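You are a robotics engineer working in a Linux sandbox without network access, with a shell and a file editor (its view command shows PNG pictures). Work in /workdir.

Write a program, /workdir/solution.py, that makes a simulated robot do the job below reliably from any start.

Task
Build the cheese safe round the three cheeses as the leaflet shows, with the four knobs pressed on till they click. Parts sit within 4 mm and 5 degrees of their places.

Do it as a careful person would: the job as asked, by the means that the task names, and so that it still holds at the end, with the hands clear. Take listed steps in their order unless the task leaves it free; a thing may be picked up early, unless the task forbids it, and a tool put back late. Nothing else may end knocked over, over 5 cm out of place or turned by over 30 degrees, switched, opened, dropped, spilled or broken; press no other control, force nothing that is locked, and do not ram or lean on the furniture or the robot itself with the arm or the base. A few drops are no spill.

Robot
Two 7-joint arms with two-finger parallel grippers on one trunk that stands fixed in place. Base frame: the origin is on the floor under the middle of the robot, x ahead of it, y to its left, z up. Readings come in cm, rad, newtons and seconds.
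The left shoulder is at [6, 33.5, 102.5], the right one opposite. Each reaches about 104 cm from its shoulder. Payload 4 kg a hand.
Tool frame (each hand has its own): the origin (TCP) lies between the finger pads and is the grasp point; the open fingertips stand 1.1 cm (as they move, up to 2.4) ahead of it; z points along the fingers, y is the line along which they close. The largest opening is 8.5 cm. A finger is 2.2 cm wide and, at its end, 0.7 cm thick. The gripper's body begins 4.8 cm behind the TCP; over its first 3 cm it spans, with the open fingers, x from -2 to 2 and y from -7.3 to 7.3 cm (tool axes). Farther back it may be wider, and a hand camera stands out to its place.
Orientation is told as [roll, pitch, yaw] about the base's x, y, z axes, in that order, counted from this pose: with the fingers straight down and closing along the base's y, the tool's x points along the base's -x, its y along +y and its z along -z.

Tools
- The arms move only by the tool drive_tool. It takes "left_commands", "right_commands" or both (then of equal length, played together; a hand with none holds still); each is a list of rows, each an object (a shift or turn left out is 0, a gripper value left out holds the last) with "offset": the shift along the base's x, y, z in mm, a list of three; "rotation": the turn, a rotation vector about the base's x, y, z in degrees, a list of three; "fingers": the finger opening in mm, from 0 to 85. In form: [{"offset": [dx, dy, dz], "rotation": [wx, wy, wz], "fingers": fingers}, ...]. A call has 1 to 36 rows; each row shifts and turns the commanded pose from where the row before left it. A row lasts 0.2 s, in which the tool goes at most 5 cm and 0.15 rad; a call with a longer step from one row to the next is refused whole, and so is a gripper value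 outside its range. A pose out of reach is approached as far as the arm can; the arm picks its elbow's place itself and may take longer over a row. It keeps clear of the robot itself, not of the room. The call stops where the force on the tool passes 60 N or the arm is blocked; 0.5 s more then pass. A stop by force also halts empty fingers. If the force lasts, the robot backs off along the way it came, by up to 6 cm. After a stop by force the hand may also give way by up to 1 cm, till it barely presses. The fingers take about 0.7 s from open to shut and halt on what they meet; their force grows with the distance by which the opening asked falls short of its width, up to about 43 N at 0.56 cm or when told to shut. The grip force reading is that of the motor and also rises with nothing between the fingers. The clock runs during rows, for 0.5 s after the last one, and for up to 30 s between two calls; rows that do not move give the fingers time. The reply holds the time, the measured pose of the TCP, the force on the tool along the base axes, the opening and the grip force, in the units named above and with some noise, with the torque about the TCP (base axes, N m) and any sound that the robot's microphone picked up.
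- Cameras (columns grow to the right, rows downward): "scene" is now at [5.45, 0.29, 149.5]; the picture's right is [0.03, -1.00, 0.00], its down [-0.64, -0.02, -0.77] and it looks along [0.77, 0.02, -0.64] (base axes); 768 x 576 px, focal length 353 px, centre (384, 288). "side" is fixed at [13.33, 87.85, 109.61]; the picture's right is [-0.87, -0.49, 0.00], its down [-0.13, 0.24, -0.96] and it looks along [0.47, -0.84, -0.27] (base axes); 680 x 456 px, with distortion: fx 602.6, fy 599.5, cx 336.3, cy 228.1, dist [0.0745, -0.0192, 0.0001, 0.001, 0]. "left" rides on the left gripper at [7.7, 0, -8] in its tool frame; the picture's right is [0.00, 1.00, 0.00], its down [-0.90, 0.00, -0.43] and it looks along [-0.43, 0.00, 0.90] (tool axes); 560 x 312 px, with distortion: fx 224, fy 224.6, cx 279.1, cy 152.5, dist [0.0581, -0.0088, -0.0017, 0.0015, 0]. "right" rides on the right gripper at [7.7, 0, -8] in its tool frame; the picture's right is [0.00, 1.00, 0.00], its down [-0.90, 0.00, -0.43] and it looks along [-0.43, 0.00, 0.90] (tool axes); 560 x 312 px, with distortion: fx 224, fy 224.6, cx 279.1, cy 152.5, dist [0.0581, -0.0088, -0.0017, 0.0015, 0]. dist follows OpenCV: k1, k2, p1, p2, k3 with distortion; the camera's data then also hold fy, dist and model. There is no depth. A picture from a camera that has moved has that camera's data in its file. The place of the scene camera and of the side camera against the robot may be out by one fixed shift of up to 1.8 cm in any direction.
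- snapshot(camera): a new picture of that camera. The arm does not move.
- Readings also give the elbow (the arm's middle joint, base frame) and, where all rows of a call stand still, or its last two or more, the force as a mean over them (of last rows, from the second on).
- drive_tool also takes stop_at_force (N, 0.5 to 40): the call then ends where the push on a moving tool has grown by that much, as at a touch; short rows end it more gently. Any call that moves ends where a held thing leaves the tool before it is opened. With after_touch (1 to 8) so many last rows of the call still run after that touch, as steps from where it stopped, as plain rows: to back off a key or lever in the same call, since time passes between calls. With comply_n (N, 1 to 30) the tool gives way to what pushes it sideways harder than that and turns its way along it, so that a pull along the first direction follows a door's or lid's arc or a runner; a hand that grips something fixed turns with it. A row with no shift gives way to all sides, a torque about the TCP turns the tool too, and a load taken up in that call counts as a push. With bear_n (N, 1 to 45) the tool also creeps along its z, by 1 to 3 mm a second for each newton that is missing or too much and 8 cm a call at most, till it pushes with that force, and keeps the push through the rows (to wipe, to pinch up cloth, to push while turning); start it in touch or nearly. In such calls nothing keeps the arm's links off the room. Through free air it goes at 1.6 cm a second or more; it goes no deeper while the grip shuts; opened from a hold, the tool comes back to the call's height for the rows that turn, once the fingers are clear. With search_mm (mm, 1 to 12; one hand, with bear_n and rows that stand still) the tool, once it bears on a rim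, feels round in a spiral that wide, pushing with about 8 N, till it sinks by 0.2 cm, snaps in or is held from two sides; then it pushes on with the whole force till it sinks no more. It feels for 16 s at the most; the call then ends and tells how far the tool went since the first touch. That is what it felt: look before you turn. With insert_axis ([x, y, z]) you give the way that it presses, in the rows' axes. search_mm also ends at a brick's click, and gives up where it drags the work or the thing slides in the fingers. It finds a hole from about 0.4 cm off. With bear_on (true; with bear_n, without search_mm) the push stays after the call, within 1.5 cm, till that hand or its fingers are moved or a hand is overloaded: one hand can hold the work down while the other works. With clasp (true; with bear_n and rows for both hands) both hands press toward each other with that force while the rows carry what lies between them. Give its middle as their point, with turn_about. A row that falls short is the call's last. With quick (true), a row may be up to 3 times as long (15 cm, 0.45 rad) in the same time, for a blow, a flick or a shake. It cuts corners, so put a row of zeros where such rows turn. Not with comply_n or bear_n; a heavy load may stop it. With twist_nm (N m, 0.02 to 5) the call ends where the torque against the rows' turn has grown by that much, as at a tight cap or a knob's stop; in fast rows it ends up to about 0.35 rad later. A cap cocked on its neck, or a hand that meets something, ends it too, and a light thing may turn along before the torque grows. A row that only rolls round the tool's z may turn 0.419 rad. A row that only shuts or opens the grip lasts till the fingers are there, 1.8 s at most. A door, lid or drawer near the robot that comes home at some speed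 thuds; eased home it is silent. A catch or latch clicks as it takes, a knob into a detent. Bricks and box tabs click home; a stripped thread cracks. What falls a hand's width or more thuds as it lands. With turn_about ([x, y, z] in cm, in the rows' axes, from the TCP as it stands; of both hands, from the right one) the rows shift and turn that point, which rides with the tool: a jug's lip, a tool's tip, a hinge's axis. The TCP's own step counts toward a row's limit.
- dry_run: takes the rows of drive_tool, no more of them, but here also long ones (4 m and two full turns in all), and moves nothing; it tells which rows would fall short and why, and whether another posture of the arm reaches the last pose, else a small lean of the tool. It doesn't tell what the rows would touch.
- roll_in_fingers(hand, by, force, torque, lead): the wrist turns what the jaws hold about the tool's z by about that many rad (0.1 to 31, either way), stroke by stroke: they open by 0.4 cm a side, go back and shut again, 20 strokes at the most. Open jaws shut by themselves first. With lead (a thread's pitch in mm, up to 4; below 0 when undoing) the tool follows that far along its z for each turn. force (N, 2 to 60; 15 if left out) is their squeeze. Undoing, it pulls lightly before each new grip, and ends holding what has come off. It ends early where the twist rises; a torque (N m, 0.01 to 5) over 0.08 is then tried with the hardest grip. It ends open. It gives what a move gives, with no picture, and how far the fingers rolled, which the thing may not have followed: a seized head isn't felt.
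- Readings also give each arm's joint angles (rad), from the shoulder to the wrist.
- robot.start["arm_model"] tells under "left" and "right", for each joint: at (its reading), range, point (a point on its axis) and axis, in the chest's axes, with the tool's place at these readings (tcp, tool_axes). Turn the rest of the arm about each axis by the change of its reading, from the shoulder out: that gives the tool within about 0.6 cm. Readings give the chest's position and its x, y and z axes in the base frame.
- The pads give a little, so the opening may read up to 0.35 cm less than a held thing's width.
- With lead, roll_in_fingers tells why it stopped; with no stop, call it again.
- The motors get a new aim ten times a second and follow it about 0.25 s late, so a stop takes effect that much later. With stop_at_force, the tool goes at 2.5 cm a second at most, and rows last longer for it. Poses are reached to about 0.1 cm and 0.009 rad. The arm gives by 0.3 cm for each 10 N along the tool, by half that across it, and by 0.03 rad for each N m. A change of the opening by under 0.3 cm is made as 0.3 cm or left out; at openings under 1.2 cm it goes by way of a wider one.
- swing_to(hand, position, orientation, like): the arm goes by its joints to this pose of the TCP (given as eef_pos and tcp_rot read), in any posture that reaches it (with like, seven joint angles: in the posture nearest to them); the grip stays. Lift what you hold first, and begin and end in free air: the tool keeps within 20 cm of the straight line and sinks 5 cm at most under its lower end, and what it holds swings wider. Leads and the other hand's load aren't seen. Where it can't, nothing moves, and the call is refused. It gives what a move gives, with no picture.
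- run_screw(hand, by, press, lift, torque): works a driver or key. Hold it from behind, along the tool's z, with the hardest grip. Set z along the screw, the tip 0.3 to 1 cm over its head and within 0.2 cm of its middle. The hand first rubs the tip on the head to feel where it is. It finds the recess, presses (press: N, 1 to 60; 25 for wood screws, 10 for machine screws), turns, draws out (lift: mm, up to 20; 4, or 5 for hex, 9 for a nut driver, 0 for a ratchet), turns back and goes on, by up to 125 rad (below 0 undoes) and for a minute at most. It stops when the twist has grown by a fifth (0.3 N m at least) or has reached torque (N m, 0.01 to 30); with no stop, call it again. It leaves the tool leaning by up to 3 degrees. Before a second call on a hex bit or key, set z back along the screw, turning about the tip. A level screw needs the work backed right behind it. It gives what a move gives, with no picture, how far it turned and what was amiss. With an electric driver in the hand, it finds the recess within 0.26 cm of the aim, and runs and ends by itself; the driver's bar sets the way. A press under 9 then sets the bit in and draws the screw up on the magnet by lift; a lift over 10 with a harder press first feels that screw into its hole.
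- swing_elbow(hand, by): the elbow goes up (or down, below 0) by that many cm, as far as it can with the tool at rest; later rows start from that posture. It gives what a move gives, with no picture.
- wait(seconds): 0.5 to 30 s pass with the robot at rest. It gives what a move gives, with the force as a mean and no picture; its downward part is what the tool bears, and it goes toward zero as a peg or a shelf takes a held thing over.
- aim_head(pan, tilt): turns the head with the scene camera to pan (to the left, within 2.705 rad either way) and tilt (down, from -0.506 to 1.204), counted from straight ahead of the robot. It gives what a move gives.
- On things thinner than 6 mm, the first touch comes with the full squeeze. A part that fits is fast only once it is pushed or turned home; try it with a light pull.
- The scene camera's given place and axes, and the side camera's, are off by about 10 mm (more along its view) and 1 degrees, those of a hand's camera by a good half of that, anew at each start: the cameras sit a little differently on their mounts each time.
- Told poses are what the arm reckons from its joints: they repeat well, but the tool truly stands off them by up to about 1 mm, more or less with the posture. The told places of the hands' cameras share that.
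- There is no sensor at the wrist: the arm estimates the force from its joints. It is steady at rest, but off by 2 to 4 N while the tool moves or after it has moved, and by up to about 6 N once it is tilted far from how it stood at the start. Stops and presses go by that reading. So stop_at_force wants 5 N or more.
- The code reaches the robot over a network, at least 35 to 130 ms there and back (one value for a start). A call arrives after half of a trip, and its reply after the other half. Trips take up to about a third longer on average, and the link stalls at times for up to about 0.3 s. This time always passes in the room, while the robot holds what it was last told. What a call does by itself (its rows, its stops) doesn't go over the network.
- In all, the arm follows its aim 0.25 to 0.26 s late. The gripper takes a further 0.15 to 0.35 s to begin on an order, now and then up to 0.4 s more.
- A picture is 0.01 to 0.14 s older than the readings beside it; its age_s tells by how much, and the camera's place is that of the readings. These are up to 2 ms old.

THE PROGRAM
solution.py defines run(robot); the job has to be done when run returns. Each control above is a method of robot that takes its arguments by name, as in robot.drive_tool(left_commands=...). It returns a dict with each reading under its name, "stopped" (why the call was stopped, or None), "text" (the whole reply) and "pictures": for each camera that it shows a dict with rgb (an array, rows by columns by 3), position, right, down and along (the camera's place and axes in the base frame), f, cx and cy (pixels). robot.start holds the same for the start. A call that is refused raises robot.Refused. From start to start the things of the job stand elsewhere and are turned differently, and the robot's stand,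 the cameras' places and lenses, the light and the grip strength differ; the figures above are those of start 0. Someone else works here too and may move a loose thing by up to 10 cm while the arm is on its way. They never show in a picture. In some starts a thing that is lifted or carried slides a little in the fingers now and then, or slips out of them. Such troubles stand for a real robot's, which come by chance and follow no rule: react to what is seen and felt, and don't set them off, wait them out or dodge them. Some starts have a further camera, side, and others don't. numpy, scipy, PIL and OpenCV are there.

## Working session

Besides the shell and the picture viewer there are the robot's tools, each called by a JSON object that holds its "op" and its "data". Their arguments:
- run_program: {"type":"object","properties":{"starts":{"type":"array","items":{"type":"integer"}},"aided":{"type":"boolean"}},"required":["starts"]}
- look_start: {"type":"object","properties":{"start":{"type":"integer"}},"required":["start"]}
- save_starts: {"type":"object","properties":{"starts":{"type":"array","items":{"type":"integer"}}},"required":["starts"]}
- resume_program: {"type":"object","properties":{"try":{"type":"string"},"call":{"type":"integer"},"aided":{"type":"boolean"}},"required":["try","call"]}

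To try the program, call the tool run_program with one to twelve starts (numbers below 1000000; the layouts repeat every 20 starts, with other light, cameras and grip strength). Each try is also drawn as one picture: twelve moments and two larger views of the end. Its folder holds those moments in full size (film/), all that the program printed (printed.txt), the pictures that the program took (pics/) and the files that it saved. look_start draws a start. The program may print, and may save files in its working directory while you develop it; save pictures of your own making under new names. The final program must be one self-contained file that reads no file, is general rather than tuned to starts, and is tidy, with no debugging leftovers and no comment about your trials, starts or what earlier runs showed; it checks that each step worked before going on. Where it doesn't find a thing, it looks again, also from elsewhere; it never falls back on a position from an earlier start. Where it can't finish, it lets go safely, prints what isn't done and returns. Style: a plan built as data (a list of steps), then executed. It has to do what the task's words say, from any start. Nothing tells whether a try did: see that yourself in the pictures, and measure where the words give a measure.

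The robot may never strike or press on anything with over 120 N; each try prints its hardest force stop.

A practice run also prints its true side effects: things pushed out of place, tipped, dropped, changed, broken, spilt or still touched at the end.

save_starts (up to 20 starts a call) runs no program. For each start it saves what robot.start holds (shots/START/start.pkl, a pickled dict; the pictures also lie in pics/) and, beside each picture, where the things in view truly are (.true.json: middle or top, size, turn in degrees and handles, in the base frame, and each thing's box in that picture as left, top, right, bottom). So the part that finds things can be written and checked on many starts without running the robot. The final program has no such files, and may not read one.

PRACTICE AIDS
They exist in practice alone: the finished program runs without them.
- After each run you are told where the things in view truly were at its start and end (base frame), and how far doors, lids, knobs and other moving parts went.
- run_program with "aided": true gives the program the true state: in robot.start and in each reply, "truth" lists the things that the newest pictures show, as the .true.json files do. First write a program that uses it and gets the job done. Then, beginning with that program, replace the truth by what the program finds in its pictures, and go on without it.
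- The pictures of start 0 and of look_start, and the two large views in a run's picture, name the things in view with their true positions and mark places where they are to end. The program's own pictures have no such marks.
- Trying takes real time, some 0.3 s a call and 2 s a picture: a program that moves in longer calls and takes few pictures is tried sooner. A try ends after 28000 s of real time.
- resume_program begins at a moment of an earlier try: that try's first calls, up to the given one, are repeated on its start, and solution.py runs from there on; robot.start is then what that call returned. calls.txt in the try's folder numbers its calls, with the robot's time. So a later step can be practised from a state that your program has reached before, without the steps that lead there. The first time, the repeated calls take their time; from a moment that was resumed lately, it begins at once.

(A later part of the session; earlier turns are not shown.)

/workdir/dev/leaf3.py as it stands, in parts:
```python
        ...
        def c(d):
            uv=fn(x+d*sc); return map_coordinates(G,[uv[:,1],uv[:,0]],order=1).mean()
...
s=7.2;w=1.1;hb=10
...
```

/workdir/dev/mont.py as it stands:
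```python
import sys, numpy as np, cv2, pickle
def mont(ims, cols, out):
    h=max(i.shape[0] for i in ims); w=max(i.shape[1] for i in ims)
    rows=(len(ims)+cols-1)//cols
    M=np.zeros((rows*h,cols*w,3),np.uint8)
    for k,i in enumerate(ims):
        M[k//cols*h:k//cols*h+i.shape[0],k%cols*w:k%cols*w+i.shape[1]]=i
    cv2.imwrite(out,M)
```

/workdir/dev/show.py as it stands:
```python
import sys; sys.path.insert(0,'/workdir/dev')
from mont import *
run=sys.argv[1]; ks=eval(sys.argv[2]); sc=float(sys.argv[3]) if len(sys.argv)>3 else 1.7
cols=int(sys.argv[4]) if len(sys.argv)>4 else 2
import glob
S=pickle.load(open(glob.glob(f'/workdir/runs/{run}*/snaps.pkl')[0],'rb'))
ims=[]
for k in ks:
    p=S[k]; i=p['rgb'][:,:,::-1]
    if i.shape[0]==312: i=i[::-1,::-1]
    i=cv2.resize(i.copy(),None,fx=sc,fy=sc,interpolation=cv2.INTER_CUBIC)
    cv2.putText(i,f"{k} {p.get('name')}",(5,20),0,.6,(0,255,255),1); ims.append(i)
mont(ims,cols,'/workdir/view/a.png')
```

View /workdir/view/a.png

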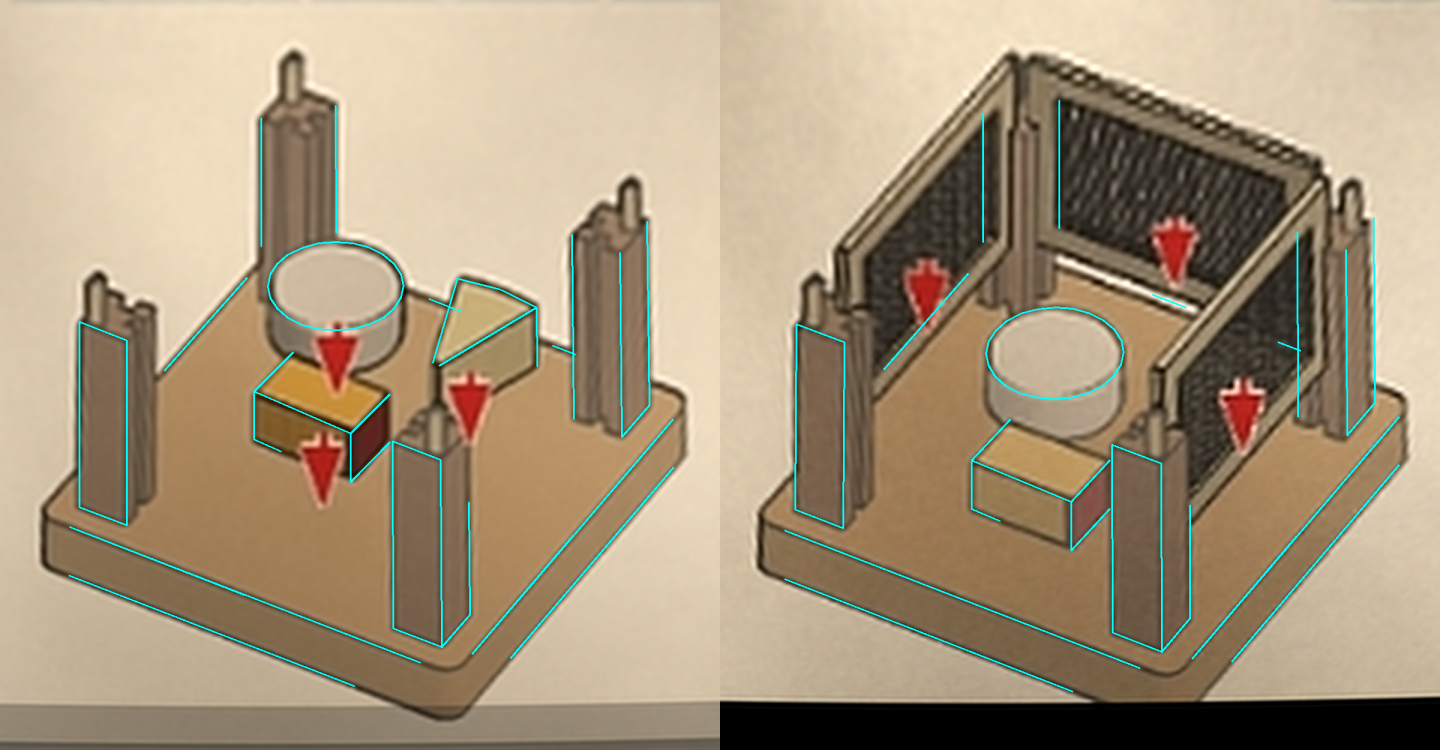

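```bash
cd /workdir
cat > dev/base2.py <<'E'
import numpy as np, cv2, pickle, time
from scipy.spatial.transform import Rotation as Rot
R0=np.diag([-1.,1,-1])
def rz(a): return Rot.from_euler('z',a,degrees=True).as_matrix()
def ry(a): return Rot.from_euler('y',a,degrees=True).as_matrix()
def rx(a): return Rot.from_euler('x',a,degrees=True).as_matrix()
def wrap(a): return (a+180)%360-180
SH={'left':np.array([6,33.5,102.5]),'right':np.array([6,-33.5,102.5])}
BASEKEYS=set()
class Rig:
    def __init__(s,robot):
        s.r=robot; s.last=robot.start; s.saved=[]; s.truth=robot.start.get('truth'); s.keys=set(robot.start)
    def pose(s,h):
        return np.array(s.last[h+'_eef_pos'],float), Rot.from_euler('xyz',s.last[h+'_tcp_rot']).as_matrix()@R0
    def drive(s,h,rows,tag=None,**kw):
        s.last=r=s.r.drive_tool(**{h+'_commands':rows},**kw)
        extra={k:v for k,v in r.items() if k not in s.keys and 'allow a turn' not in k}
        if tag or r['stopped'] or extra:
            print(tag,r['clock'],r[h+'_eef_pos'],r[h+'_tcp_rot'],'F',r[h+'_force'],'w',r[h+'_width'],r[h+'_grip_force'],r['stopped'],extra)
        return r
    def move(s,h,p,R=None,fingers=None,step=4.5,tag=None,**kw):
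        p0,Ra=s.pose(h); p=np.array(p,float)
        R=Ra if R is None else R
        def yaw(M): return np.degrees(np.arctan2(-M[0,1],M[1,1]))
        def az(q): return np.degrees(np.arctan2(q[1]-SH[h][1],q[0]-SH[h][0]))
        dy=wrap(yaw(R)-yaw(Ra)); j=np.degrees(s.last[h+'_joint angles'][6])+dy-(az(p)-az(p0))
        if abs(j)>180: dy-=360*np.sign(j)
        ta=rz(-yaw(Ra))@Ra; tb=rz(-yaw(R))@R; w=Rot.from_matrix(tb@ta.T).as_rotvec()
        d=p-p0
        n=int(max(1,np.ceil(np.linalg.norm(d)/step),np.ceil((np.linalg.norm(w)+abs(np.radians(dy)))/0.14)))
        Rs=[rz(yaw(Ra)+dy*k/n)@Rot.from_rotvec(w*k/n).as_matrix()@ta for k in range(n+1)]
        rows=[{'offset':list(d*10/n),'rotation':list(Rot.from_matrix(Rs[k+1]@Rs[k].T).as_rotvec(degrees=True))} for k in range(n)]
        if fingers is not None: rows[0]['fingers']=fingers
        for k in range(0,n,36):
            s.drive(h,rows[k:k+36],tag,**kw)
        return s.last
    def fine(s,h,p,R,tol=0.04):
        for k in range(5):
            s.move(h,p,R)
            q,Q=s.pose(h); e=np.linalg.norm((q-p)[:2]); a=np.linalg.norm(Rot.from_matrix(Q@R.T).as_rotvec())
            if e<tol and a<0.005: break
        print('fine',k,(q-p).round(2),round(a,4))
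    def grip(s,h,mm,tag=None): return s.drive(h,[{'fingers':mm}],tag)
    def snap(s,c,name=None,wait=True):
        if wait: s.last=s.r.wait(seconds=0.5)
        r=s.r.snapshot(camera=c)
        p=dict(r['pictures'][c]); p['truth']=r.get('truth'); p['cam']=c
        p['name']=name; p['last']={k:v for k,v in s.last.items() if k not in('pictures','truth')}
        s.saved.append(p); s.truth=r.get('truth')
        return p
    def dump(s):
        pickle.dump(s.saved,open('snaps.pkl','wb'))
def TT(truth,name): return [t for t in truth if name in t['name']]
def pr(truth,name): print('   truth',[(t['centre'],t['yaw'],t['tilt']) for t in TT(truth,name)])
E
cat > dev/e5.py <<'E'
def run(robot):
    g=Rig(robot)
    try: job(g,robot)
    finally: g.dump()
def job(g,robot):
    T0=robot.start['truth']
    f=TT(T0,'floor')[0]; c=np.array(f['centre']); c[2]=76.6; a=f['yaw']+90; F=rz(a)
    posts=sorted(TT(T0,'post'),key=lambda t:-t['centre'][1]); b=posts[0]['yaw']+90
    h='right'
    g.move('left',[45,35,103],rz(150)@R0)
    g.move(h,[50,-15,100],rz(-90)@R0)
    for yw,t,z in ((-60,0,90),(-120,0,88),(-180,0,86),(-240,0,88),(-180,-20,90),(-120,15,90)):
        g.move(h,c+rz(yw)@[1,0,z-76.6],rz(yw)@ry(t)@R0); g.snap(h,'calib')
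    g.move(h,[50,-15,100],rz(-90)@R0)
    for k,(corner,turn,gy) in enumerate((((1,-1),0,-90),((1,1),0,-90),((-1,-1),-90,-90),((-1,1),90,-270))):
        p=np.array(posts[k]['centre']); R=rz(b+gy)@R0
        g.move(h,[p[0],p[1],98],R,fingers=85); g.snap(h,'post%d'%k)
        g.move(h,[p[0],p[1],92],R); g.snap(h,'post%d'%k)
        g.grip(h,40)
        g.fine(h,[p[0],p[1],85.3],R); g.snap(h,'pregrip')
        g.grip(h,0,'grip'); g.snap(h,'grip')
        g.move(h,[p[0],p[1],88],R,tag='lift',step=1)
        g.move(h,[p[0],p[1],101],R); g.snap(h,'held'); pr(g.truth,'post')
        q=c+F@[corner[0]*7.2,corner[1]*7.2,0]; R=rz(a+gy+turn)@R0
        g.move(h,[q[0],q[1],101],R)
        g.fine(h,[q[0],q[1],88.2],R); g.snap(h,'above'); pr(g.truth,'post'); print('target',q)
        if k==0:
            for off in ((0.3,0),(0.2,0),(0.1,0),(-0.1,0),(-0.2,0),(-0.3,0),(0,0.3),(0,0.2),(0,0.1),(0,-0.1),(0,-0.2),(0,-0.3)):
                g.fine(h,[q[0]+off[0],q[1]+off[1],88.2],R)
                g.move(h,[q[0]+off[0],q[1]+off[1],86.8],R,step=0.2,stop_at_force=6,tag='probe %s'%(off,))
                g.move(h,[q[0]+off[0],q[1]+off[1],88.2],R)
            g.fine(h,[q[0]+0.25,q[1],88.2],R)
        r=g.move(h,g.pose(h)[0]+[0,0,-3],R,step=0.2,stop_at_force=6,tag='insert')
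        if g.pose(h)[0][2]>86.3:
            r=g.drive(h,[{'offset':[0,0,0]}]*2,'search',bear_n=10,search_mm=5); print(r['text'])
        g.snap(h,'in'); pr(g.truth,'post')
        g.grip(h,45,'open')
        g.move(h,g.pose(h)[0]+[0,0,12]); g.snap(h,'done'); pr(g.truth,'post'); pr(g.truth,'floor')
E
cat dev/base2.py dev/e5.py > solution.py
```

```text
(no output)
```

{"op": "run_program", "data": {"starts": [31], "aided": true}}

```text
start 31: the program ran to its end; ended at 284 s after 224 calls; force stops 0; side effects: none; picture: runs/009_start31/film.png
truly, at the start (base frame, cm): cheese safe floor middle [53.2, 5.3, 75.3], turned -82.0 degrees; grooved post middle [43.8, -21.0, 81.4], turned -78.0 degrees; grooved post middle [44.9, -26.1, 81.4], turned 12.0 degrees; grooved post middle [46.0, -31.2, 81.4], turned -78.0 degrees; grooved post middle [47.0, -36.3, 81.4], turned 12.0 degrees; gauze panel middle [51.4, -27.4, 79.3], turned -78.0 degrees; gauze panel middle [55.3, -26.6, 79.3], turned -78.0 degrees; gauze panel middle [59.2, -25.8, 79.3], turned -78.0 degrees; sliding gauze door middle [63.4, -24.9, 81.1], turned -78.0 degrees; small camembert middle [41.0, 44.0, 75.7], turned 1.0 degrees; blue cheese wedge middle [41.1, 36.2, 76.0], turned 1.0 degrees; waxed gouda block middle [41.2, 29.3, 75.7], turned 1.0 degrees; cheese safe roof middle [56.8, 36.9, 76.5], turned -89.0 degrees; brass knob middle [37.8, -22.3, 75.4], turned -78.0 degrees; brass knob middle [38.8, -27.3, 75.4], turned -78.0 degrees; brass knob middle [39.9, -32.4, 75.4], turned -78.0 degrees
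truly, at the end (base frame, cm): cheese safe floor middle [52.9, 5.4, 75.3], turned -83.0 degrees; grooved post middle [60.9, -0.9, 81.9], turned -83.0 degrees; grooved post middle [59.2, 13.4, 81.9], turned 7.0 degrees; grooved post middle [46.3, 5.8, 77.7], turned -151.0 degrees; grooved post middle [44.9, 11.7, 81.9], turned 97.0 degrees; gauze panel middle [51.4, -27.4, 79.3], turned -78.0 degrees; gauze panel middle [55.3, -26.6, 79.3], turned -78.0 degrees; gauze panel middle [59.2, -25.8, 79.3], turned -78.0 degrees; sliding gauze door middle [63.5, -24.9, 81.1], turned -78.0 degrees; small camembert middle [41.0, 44.0, 75.7], turned 1.0 degrees; blue cheese wedge middle [41.1, 36.2, 76.0], turned 1.0 degrees; waxed gouda block middle [41.2, 29.3, 75.7], turned 1.0 degrees; cheese safe roof middle [56.8, 36.9, 76.5], turned -89.0 degrees; brass knob middle [37.8, -22.3, 75.4], turned -78.0 degrees; brass knob middle [38.8, -27.3, 75.4], turned -78.0 degrees; brass knob middle [39.9, -32.4, 75.4], turned -78.0 degrees
88.03] [-0.002, 0.0, 1.784] F [-0.4, 0.4, 0.3] w 2.19 27.4 None {}
   truth [([61.1, -1.0, 81.9], -82.0, 0), ([59.2, 13.3, 81.9], 8.0, 0), ([47.2, -3.3, 83.6], -172.0, 0), ([47.0, -36.4, 97.0], 12.0, 0)]
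fine 4 [ 0.01 -0.1  -0.15] 0.002
   truth [([61.1, -1.0, 81.9], -82.0, 0), ([59.2, 13.3, 81.9], 8.0, 0), ([46.4, 5.5, 77.7], -150.0, 90), ([45.1, 11.4, 84.2], 98.0, 0)]
target [45.06802358 11.42788377 76.6       ]
insert 259.2 [45.09, 11.38, 87.5] [-0.002, 0.002, -3.002] F [-0.8, -2.3, 1.9] w 2.19 27.0 stopped in row 6 (right hand): the force on the tool changed by as much as was asked; the commanded pose now lies on the row's line, as far along as the tool got {'stopped in row 6 (right hand)': "the force on the tool changed by as much as was asked; the commanded pose now lies on the row's line, as far along as the tool got"}
search 277.4 [45.47, 11.7, 85.41] [-0.009, -0.005, -3.002] F [-5.1, 2.1, 9.0] w 2.19 26.8 None {'left_mean force': [-0.19, 0.98, -1.32], 'right_mean force': [-1.54, -1.17, 8.46], 'the right tool went since the first touch': [0.43, 0.28, -0.43]}
clock: 277.4
left_eef_pos: [47.31, 27.55, 101.72]
left_tcp_rot: [0.004, -0.006, -1.178]
left_force: [-0.1, 1.1, -1.3]
left_mean force: [-0.19, 0.98, -1.32]
left_moment: [-0.13, 0.24, 0.05]
left_width: 8.52
left_grip_force: 0.0
left_joint angles: [-0.531, 1.213, -2.093, 1.595, 1.157, 2.042, 3.058]
left_elbow: [39.08, 54.12, 117.79]
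right_eef_pos: [45.47, 11.7, 85.41]
right_tcp_rot: [-0.009, -0.005, -3.002]
right_force: [-5.1, 2.1, 9.0]
right_mean force: [-1.54, -1.17, 8.46]
right_moment: [0.3, -0.06, -0.11]
right_width: 2.19
right_grip_force: 26.8
right_joint angles: [0.833, 0.845, -0.012, 1.19, -0.002, 1.105, -0.702]
right_elbow: [27.61, -10.11, 130.39]
right joints allow a turn about the tool's z of: [2.793, -4.363]
the right tool went since the first touch: [0.43, 0.28, -0.43]
chest position: [-0.02, 0.0, 102.46]
chest axes: [[1.0, 0.0, 0.0002], [0.0, 1.0, 0.0], [-0.0002, 0.0, 1.0]]
head pan, tilt: [0.101, 0.948]
   truth [([60.9, -0.9, 81.9], -83.0, 0), ([59.2, 13.4, 81.9], 7.0, 0), ([46.3, 5.8, 77.7], -151.0, 90), ([45.4, 11.7, 82.0], 98.0, 4)]
open 280.4 [45.46, 11.66, 85.42] [-0.01, -0.003, -3.005] F [-1.9, 0.3, 1.8] w 4.53 0.1 None {'left_mean force': [-0.21, 1.07, -1.27], 'right_mean force': [-2.35, 0.02, 1.82]}
   truth [([60.9, -0.9, 81.9], -83.0, 0), ([59.2, 13.4, 81.9], 7.0, 0), ([46.3, 5.8, 77.7], -151.0, 90), ([44.9, 11.7, 81.9], 97.0, 0)]
   truth [([52.9, 5.4, 75.3], -83.0, 0)]
```

```bash
cd /workdir; grep -v -E '^(left_|right_|chest|head|clock|right joints|the right)' runs/009_start31/printed.txt | sed -E "s/stopped in row ([0-9]+).*/STOP \1/; s/'left_mean force': [^]]*\], //" | cut -c1-210 | head -90
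```

```text
None 2.7 [47.31, 27.62, 101.72] [0.004, -0.006, -1.178] F [-0.2, -0.1, 0.1] w 8.52 0.1 None {'left hand out of reach, approached as far as the arm can': 'row 10 (row 10: joint 6, 7 at its end (1 is at the shoul
None 34.3 [43.79, -20.97, 92.04] [0.005, 0.0, -1.36] F [-1.9, -0.5, 1.5] w 4.05 0.0 None {'right_mean force': [-2.13, -0.58, 1.57]}
fine 4 [-0.01 -0.09  0.01] 0.0004
grip 41.0 [43.79, -21.09, 85.3] [0.0, 0.0, -1.361] F [-1.0, -0.9, 1.0] w 2.19 27.0 None {'right_mean force': [-1.0, -0.95, 1.1]}
lift 43.4 [43.75, -21.01, 88.02] [0.0, 0.0, -1.361] F [-0.8, -0.7, -0.6] w 2.19 26.8 None {}
   truth [([43.8, -20.9, 97.2], -78.0, 0), ([44.9, -26.1, 81.4], 12.0, 0), ([46.0, -31.2, 81.4], -78.0, 0), ([47.0, -36.3, 81.4], 12.0, 0)]
fine 1 [ 0.02  0.03 -0.05] 0.002
   truth [([61.4, -0.7, 84.4], -82.0, 1), ([44.9, -26.1, 81.4], 12.0, 0), ([46.0, -31.2, 81.4], -78.0, 0), ([47.0, -36.3, 81.4], 12.0, 0)]
target [61.33197642 -0.82788377 76.6       ]
fine 4 [ 0.1  -0.02  0.03] 0.004
probe (0.3, 0) 57.5 [61.65, -0.82, 87.49] [-0.004, 0.0, -1.431] F [-1.6, -0.5, 2.4] w 2.19 27.2 STOP 8
fine 1 [-0.01 -0.03 -0.05] 0.004
probe (0.2, 0) 61.8 [61.44, -0.89, 86.8] [-0.011, 0.0, -1.431] F [-3.0, -1.5, 2.9] w 2.19 26.8 None {}
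fine 0 [-0.02 -0.01 -0.06] 0.0002
probe (0.1, 0) 65.7 [61.4, -0.81, 87.23] [-0.002, 0.0, -1.431] F [-1.3, -2.0, -0.5] w 2.19 26.6 STOP 7
fine 4 [0.02 0.03 0.12] 0.002
probe (-0.1, 0) 72.9 [61.27, -0.89, 86.68] [0.002, 0.0, -1.431] F [-0.5, -0.7, 2.1] w 2.19 26.4 None {}
fine 1 [-0.02 -0.   -0.03] 0.002
probe (-0.2, 0) 77.2 [61.23, -0.88, 86.8] [0.002, 0.0, -1.431] F [1.1, 0.7, 3.2] w 2.19 26.9 None {}
fine 0 [-0.   -0.02  0.02] 0.003
probe (-0.3, 0) 81.0 [61.08, -0.91, 86.84] [0.003, 0.0, -1.433] F [0.0, -1.4, 2.3] w 2.19 26.6 None {}
fine 3 [ 0.03 -0.02  0.  ] 0.002
probe (0, 0.3) 87.1 [61.35, -0.56, 87.5] [-0.002, 0.0, -1.431] F [-0.3, -0.3, 1.3] w 2.19 26.9 STOP 8
fine 0 [-0.03 -0.02 -0.05] 0.0027
probe (0, 0.2) 90.7 [61.31, -0.62, 87.5] [0.007, -0.001, -1.433] F [-1.8, -1.0, 2.8] w 2.19 26.9 STOP 6
fine 4 [-0.11  0.06 -0.06] 0.0036
probe (0, 0.1) 97.5 [61.38, -0.77, 87.52] [-0.002, -0.002, -1.431] F [-1.1, -0.9, 1.5] w 2.19 27.3 STOP 7
fine 1 [ 0.02  0.02 -0.04] 0.0036
probe (0, -0.1) 101.8 [61.23, -0.96, 86.81] [-0.003, 0.0, -1.433] F [-4.2, -0.2, 3.5] w 2.19 26.6 None {}
fine 0 [-0.02 -0.03  0.1 ] 0.0045
probe (0, -0.2) 105.5 [61.39, -1.02, 87.51] [0.004, -0.002, -1.431] F [-1.6, -1.5, 2.4] w 2.19 26.9 STOP 8
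fine 4 [-0.   -0.04 -0.05] 0.0036
probe (0, -0.3) 112.2 [61.39, -1.11, 87.46] [-0.002, 0.002, -1.431] F [-1.2, -0.4, 2.2] w 2.19 27.0 STOP 7
fine 0 [ 0.02 -0.01  0.02] 0.002
insert 115.7 [61.58, -0.83, 87.5] [0.0, 0.002, -1.431] F [-0.9, -0.3, 3.0] w 2.19 27.2 STOP 6
search 131.6 [61.07, -0.96, 85.43] [0.0, 0.002, -1.431] F [-1.9, -1.9, 1.6] w 2.19 26.8 STOP 2
STOP 2
   truth [([61.1, -0.9, 82.0], -82.0, 0), ([44.9, -26.1, 81.4], 12.0, 0), ([46.0, -31.2, 81.4], -78.0, 0), ([47.0, -36.3, 81.4], 12.0, 0)]
open 134.0 [61.07, -0.95, 85.42] [0.0, 0.002, -1.433] F [-1.7, -1.4, 0.9] w 4.53 0.0 None {'right_mean force': [-1.75, -1.51, 1.08]}
   truth [([61.1, -1.0, 81.9], -82.0, 0), ([44.9, -26.1, 81.4], 12.0, 0), ([46.0, -31.2, 81.4], -78.0, 0), ([47.0, -36.3, 81.4], 12.0, 0)]
   truth [([53.0, 5.2, 75.3], -82.0, 0)]
None 143.7 [44.87, -26.15, 92.0] [0.004, 0.0, -1.361] F [-0.3, -0.8, 2.0] w 4.05 0.1 None {'right_mean force': [-0.21, -1.01, 2.03]}
fine 3 [ 0.01 -0.01 -0.01] 0.0026
grip 149.8 [44.92, -26.1, 85.32] [0.0, 0.0, -1.362] F [-2.0, -0.1, 1.9] w 2.19 26.7 None {'right_mean force': [-1.91, -0.03, 2.06]}
lift 152.2 [44.89, -26.12, 88.02] [0.0, 0.0, -1.362] F [-1.8, -0.5, -0.7] w 2.19 27.3 None {}
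   truth [([61.1, -1.0, 81.9], -82.0, 0), ([44.9, -26.1, 97.1], 12.0, 0), ([46.0, -31.2, 81.4], -78.0, 0), ([47.0, -36.3, 81.4], 12.0, 0)]
None 157.8 [58.04, 9.94, 100.92] [0.002, 0.004, -1.423] F [-0.4, -1.7, 0.3] w 2.19 27.2 None {'right hand out of reach, approached as far as the arm can': 'row 10 (row 10: joint 4 at its end (1 is at the should
fine 4 [ 0.04 -0.   -0.01] 0.0042
   truth [([61.1, -1.0, 81.9], -82.0, 0), ([59.4, 13.4, 84.3], 8.0, 0), ([46.0, -31.2, 81.4], -78.0, 0), ([47.0, -36.3, 81.4], 12.0, 0)]
target [59.32788377 13.43197642 76.6       ]
insert 166.0 [59.26, 13.4, 87.31] [0.0, 0.002, -1.438] F [-0.5, -1.6, 0.3] w 2.19 26.6 STOP 8
search 168.8 [59.35, 13.4, 85.84] [-0.016, -0.005, -1.438] F [-1.5, -1.2, 1.4] w 2.19 26.6 STOP 2
STOP 2
   truth [([61.1, -1.0, 81.9], -82.0, 0), ([59.3, 13.4, 82.0], 7.0, 1), ([46.0, -31.2, 81.4], -78.0, 0), ([47.0, -36.3, 81.4], 12.0, 0)]
open 171.2 [59.34, 13.41, 85.85] [-0.014, -0.005, -1.438] F [-0.9, -1.1, 1.6] w 4.53 0.0 None {'right_mean force': [-1.04, -1.12, 1.66]}
None 173.1 [59.24, 13.27, 90.89] [-0.012, -0.002, -1.438] F [-0.4, -1.4, -0.4] w 4.53 0.1 None {'right hand out of reach, approached as far as the arm can': 'row 2 (row 2: joint 4 at its end (1 is at the should
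   truth [([61.1, -1.0, 81.9], -82.0, 0), ([59.2, 13.3, 81.9], 8.0, 0), ([46.0, -31.2, 81.4], -78.0, 0), ([47.0, -36.3, 81.4], 12.0, 0)]
   truth [([53.0, 5.2, 75.3], -82.0, 0)]
None 184.5 [45.92, -31.29, 91.98] [0.0, 0.0, -1.36] F [-2.3, 0.4, 0.6] w 3.99 0.1 None {'right_mean force': [-2.26, 0.29, 0.7]}
fine 4 [-0.03 -0.04 -0.03] 0.0021
grip 191.4 [45.96, -31.23, 85.27] [0.002, 0.0, -1.362] F [-1.5, 0.9, 1.0] w 2.19 27.1 None {'right_mean force': [-1.43, 0.89, 0.75]}
lift 193.7 [45.98, -31.2, 88.04] [-0.005, 0.0, -1.361] F [-1.1, 0.0, -0.4] w 2.19 26.7 None {}
   truth [([61.1, -1.0, 81.9], -82.0, 0), ([59.2, 13.3, 81.9], 8.0, 0), ([46.0, -31.2, 97.2], -78.0, 0), ([47.0, -36.3, 81.4], 12.0, 0)]
fine 4 [-0.05  0.03  0.03] 0.0028
   truth [([61.1, -1.0, 81.9], -82.0, 0), ([59.2, 13.3, 81.9], 8.0, 0), ([47.1, -2.8, 84.4], -172.0, 0), ([47.0, -36.3, 81.4], 12.0, 0)]
target [47.07211623 -2.83197642 76.6       ]
insert 206.8 [47.11, -2.85, 87.46] [0.002, 0.002, -3.004] F [-0.7, -0.1, 2.3] w 2.19 27.0 STOP 7
search 224.0 [47.11, -3.41, 87.01] [-0.007, 0.007, -3.002] F [0.0, 2.7, 9.4] w 2.19 27.3 None {'right_mean force': [-0.85, -0.19, 8.66], 'the right tool went since the first touch': [0.04, -0.55, -0.44]}
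   truth [([61.1, -1.0, 81.9], -82.0, 0), ([59.2, 13.3, 81.9], 8.0, 0), ([47.1, -3.4, 83.6], -172.0, 1), ([47.0, -36.3, 81.4], 12.0, 0)]
open 227.2 [47.07, -3.42, 87.02] [-0.006, 0.005, -3.0] F [-1.1, 0.2, 2.7] w 4.53 0.1 None {'right_mean force': [-1.0, 0.2, 3.16]}
   truth [([61.1, -1.0, 81.9], -82.0, 0), ([59.2, 13.3, 81.9], 8.0, 0), ([47.2, -3.3, 83.6], -172.0, 0), ([47.0, -36.3, 81.4], 12.0, 0)]
   truth [([53.0, 5.2, 75.3], -82.0, 0)]
None 237.3 [46.97, -36.22, 91.96] [-0.002, 0.0, 1.777] F [-1.5, -0.5, 1.9] w 4.05 0.0 None {'right_mean force': [-1.43, -0.4, 1.97]}
fine 4 [-0.05  0.09  0.02] 0.0038
grip 244.0 [47.08, -36.23, 85.33] [0.007, -0.002, 1.777] F [-1.9, -0.9, 0.8] w 2.19 26.6 None {'right_mean force': [-1.56, -0.82, 0.68]}
lift 246.5 [46.95, -36.28, 88.03] [-0.002, 0.0, 1.784] F [-0.4, 0.4, 0.3] w 2.19 27.4 None {}
   truth [([61.1, -1.0, 81.9], -82.0, 0), ([59.2, 13.3, 81.9], 8.0, 0), ([47.2, -3.3, 83.6], -172.0, 0), ([47.0, -36.4, 97.0], 12.0, 0)]
fine 4 [ 0.01 -0.1  -0.15] 0.002
   truth [([61.1, -1.0, 81.9], -82.0, 0), ([59.2, 13.3, 81.9], 8.0, 0), ([46.4, 5.5, 77.7], -150.0, 90), ([45.1, 11.4, 84.2], 98.0, 0)]
target [45.06802358 11.42788377 76.6       ]
insert 259.2 [45.09, 11.38, 87.5] [-0.002, 0.002, -3.002] F [-0.8, -2.3, 1.9] w 2.19 27.0 STOP 6
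search 277.4 [45.47, 11.7, 85.41] [-0.009, -0.005, -3.002] F [-5.1, 2.1, 9.0] w 2.19 26.8 None {'right_mean force': [-1.54, -1.17, 8.46], 'the right tool went since the first touch': [0.43, 0.28, -0.43]}
   truth [([60.9, -0.9, 81.9], -83.0, 0), ([59.2, 13.4, 81.9], 7.0, 0), ([46.3, 5.8, 77.7], -151.0, 90), ([45.4, 11.7, 82.0], 98.0, 4)]
open 280.4 [45.46, 11.66, 85.42] [-0.01, -0.003, -3.005] F [-1.9, 0.3, 1.8] w 4.53 0.1 None {'right_mean force': [-2.35, 0.02, 1.82]}
   truth [([60.9, -0.9, 81.9], -83.0, 0), ([59.2, 13.4, 81.9], 7.0, 0), ([46.3, 5.8, 77.7], -151.0, 90), ([44.9, 11.7, 81.9], 97.0, 0)]
   truth [([52.9, 5.4, 75.3], -83.0, 0)]
```

View /workdir/runs/009_start31/film.png

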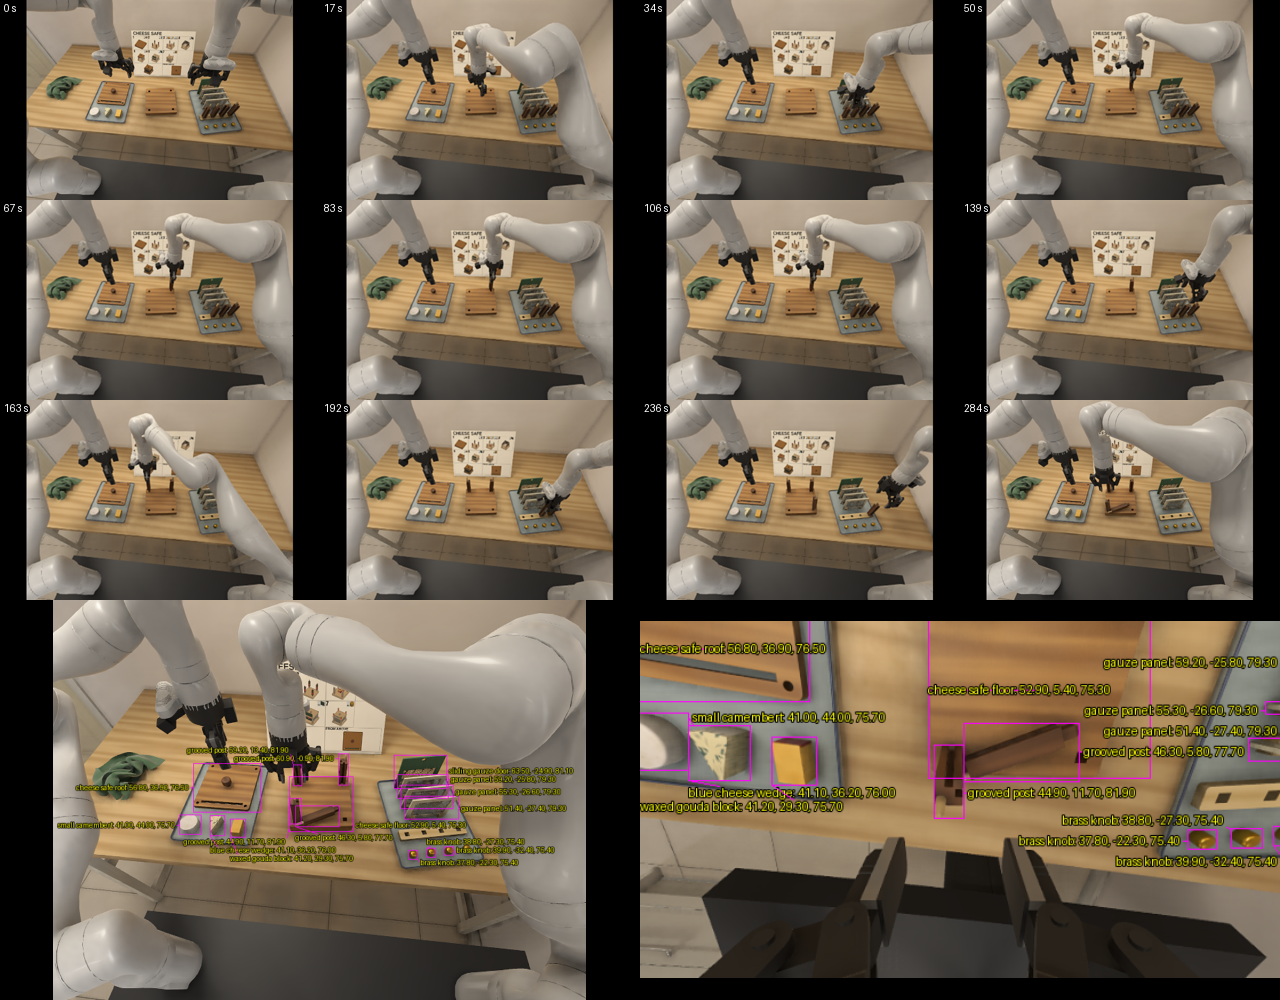

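```bash
cd /workdir
python3 dev/show.py 009 '[0,2,4,6,7,9,10,11,12,13,17,19]' 1.1 3
```

```text
(no output)
```

View /workdir/view/a.png

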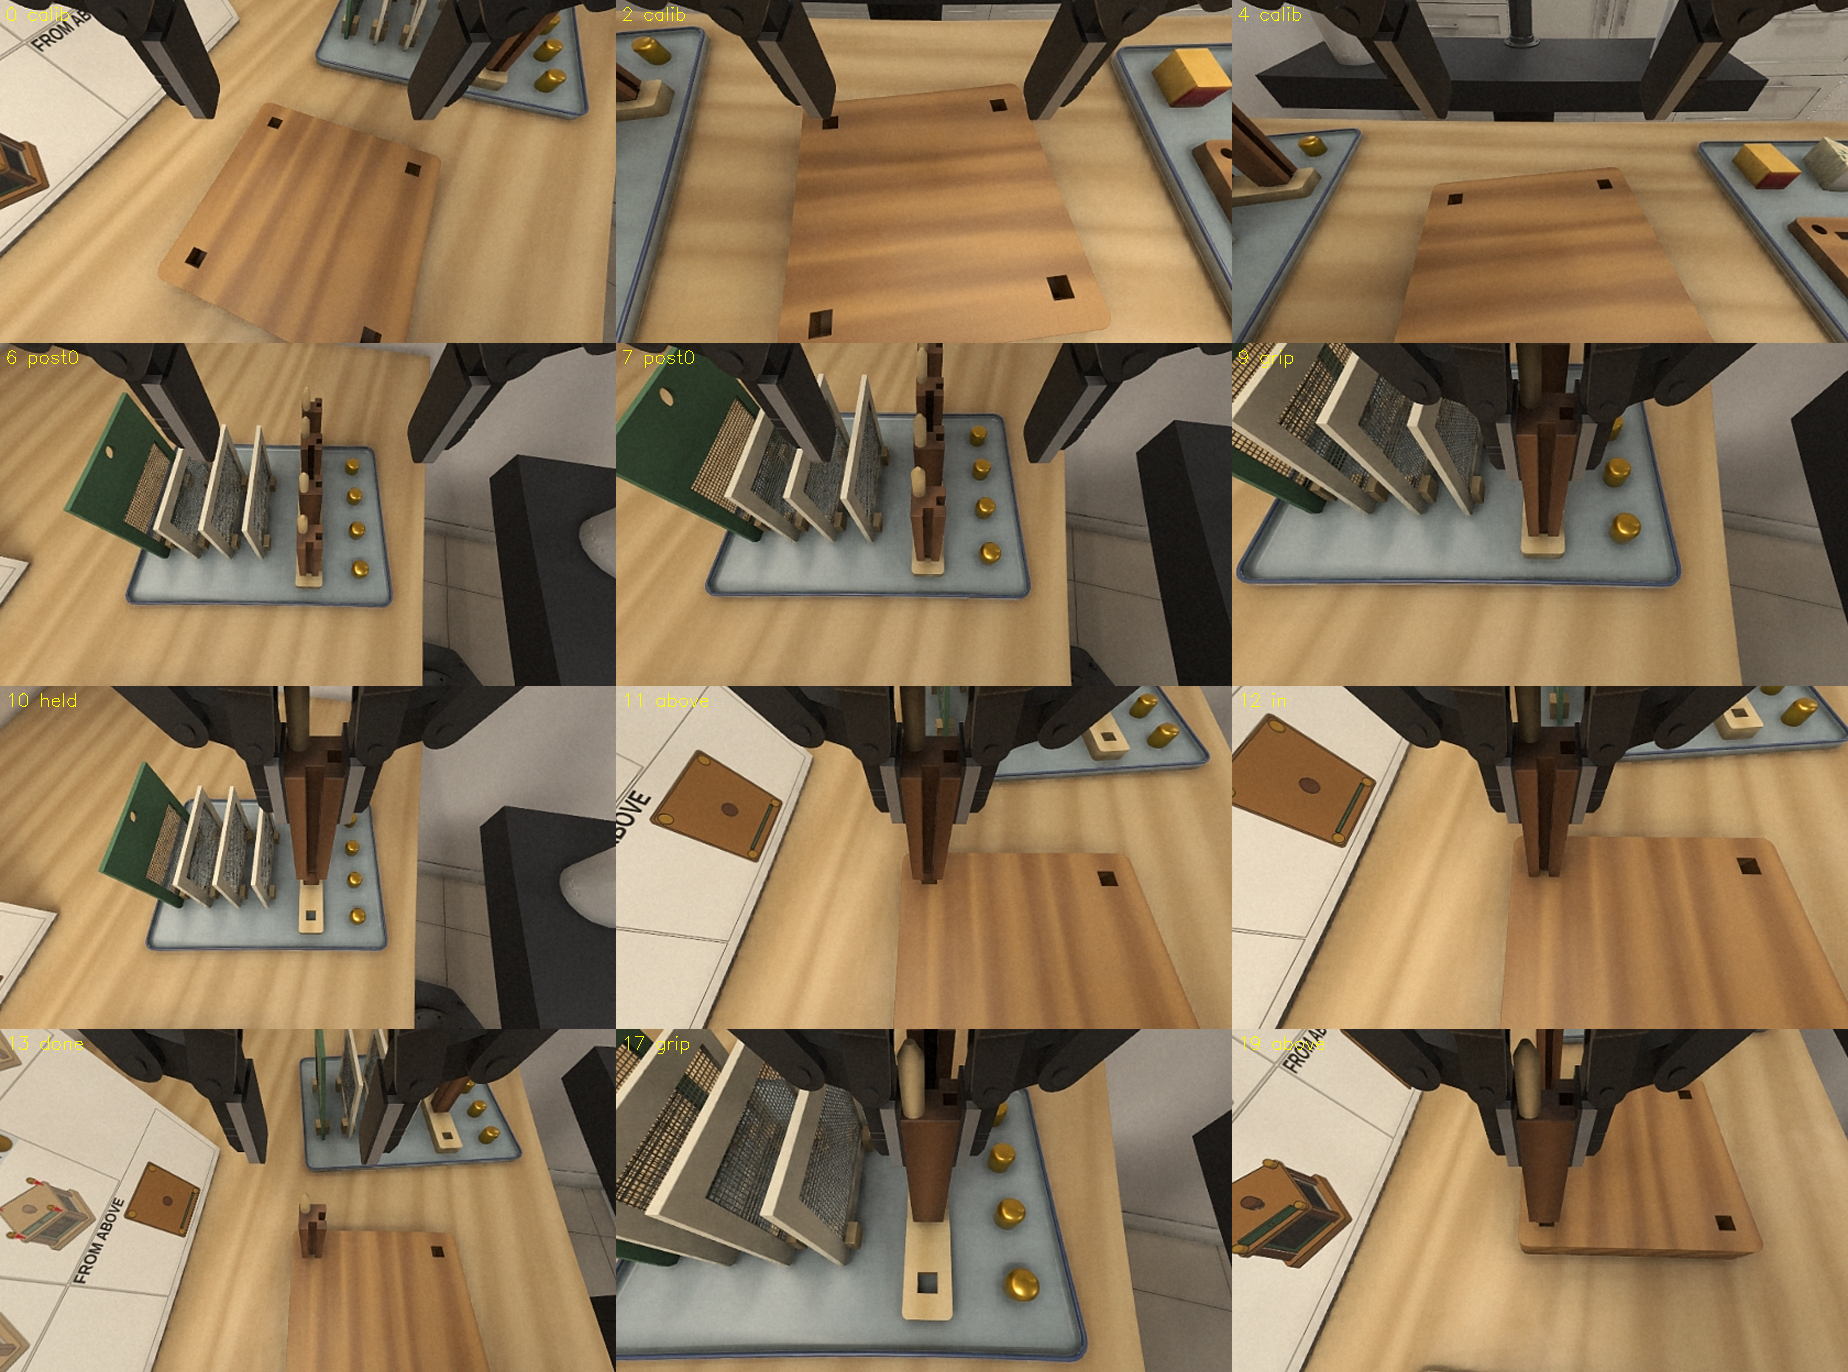

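```bash
cd /workdir; cat > dev/truth.py <<'E'
import json, pickle, numpy as np
def truth(s):
    st=pickle.load(open(f'/workdir/shots/{s}/start.pkl','rb')); T={}
    for c in st['pictures']:
        for t in json.load(open(f'/workdir/shots/{s}/pics/000_{c}.true.json'))['things']:
            T[(t['name'],tuple(t['centre']))]=t
    return st,list(T.values())
def TT(truth,name): return [t for t in truth if name in t['name']]
E
python3 -c "
import sys; sys.path.insert(0,'dev')
from truth import *; from mont import *
ims=[]
for s in range(20):
    st,T=truth(s); p=st['pictures']['scene']
    X,Y=np.meshgrid(np.arange(110,10,-.4),np.arange(70,-100,-.4),indexing='ij')
    P=np.stack([X,Y,X*0+74],-1)-p['position']; z=P@p['along']
    u=(P@p['right'])/z*p['f']+p['cx']; v=(P@p['down'])/z*p['f']+p['cy']
    im=cv2.remap(p['rgb'][:,:,::-1].copy(),u.astype('f'),v.astype('f'),1)
    for x in range(20,110,20): cv2.line(im,(0,int((110-x)/.4)),(8,int((110-x)/.4)),(0,0,255),1)
    for y in (-80,-70): cv2.line(im,(int((70-y)/.4),120),(int((70-y)/.4),250),(0,255,0),1)
    for sy in (33.5,-33.5): cv2.circle(im,(int((70-sy)/.4),int(104/.4)),int(68/.4),(255,0,0),1)
    cv2.putText(im,str(s),(10,30),0,1,(0,0,255),2); ims.append(im)
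mont(ims,4,'view/a.png')
"
```

```text
(no output)
```

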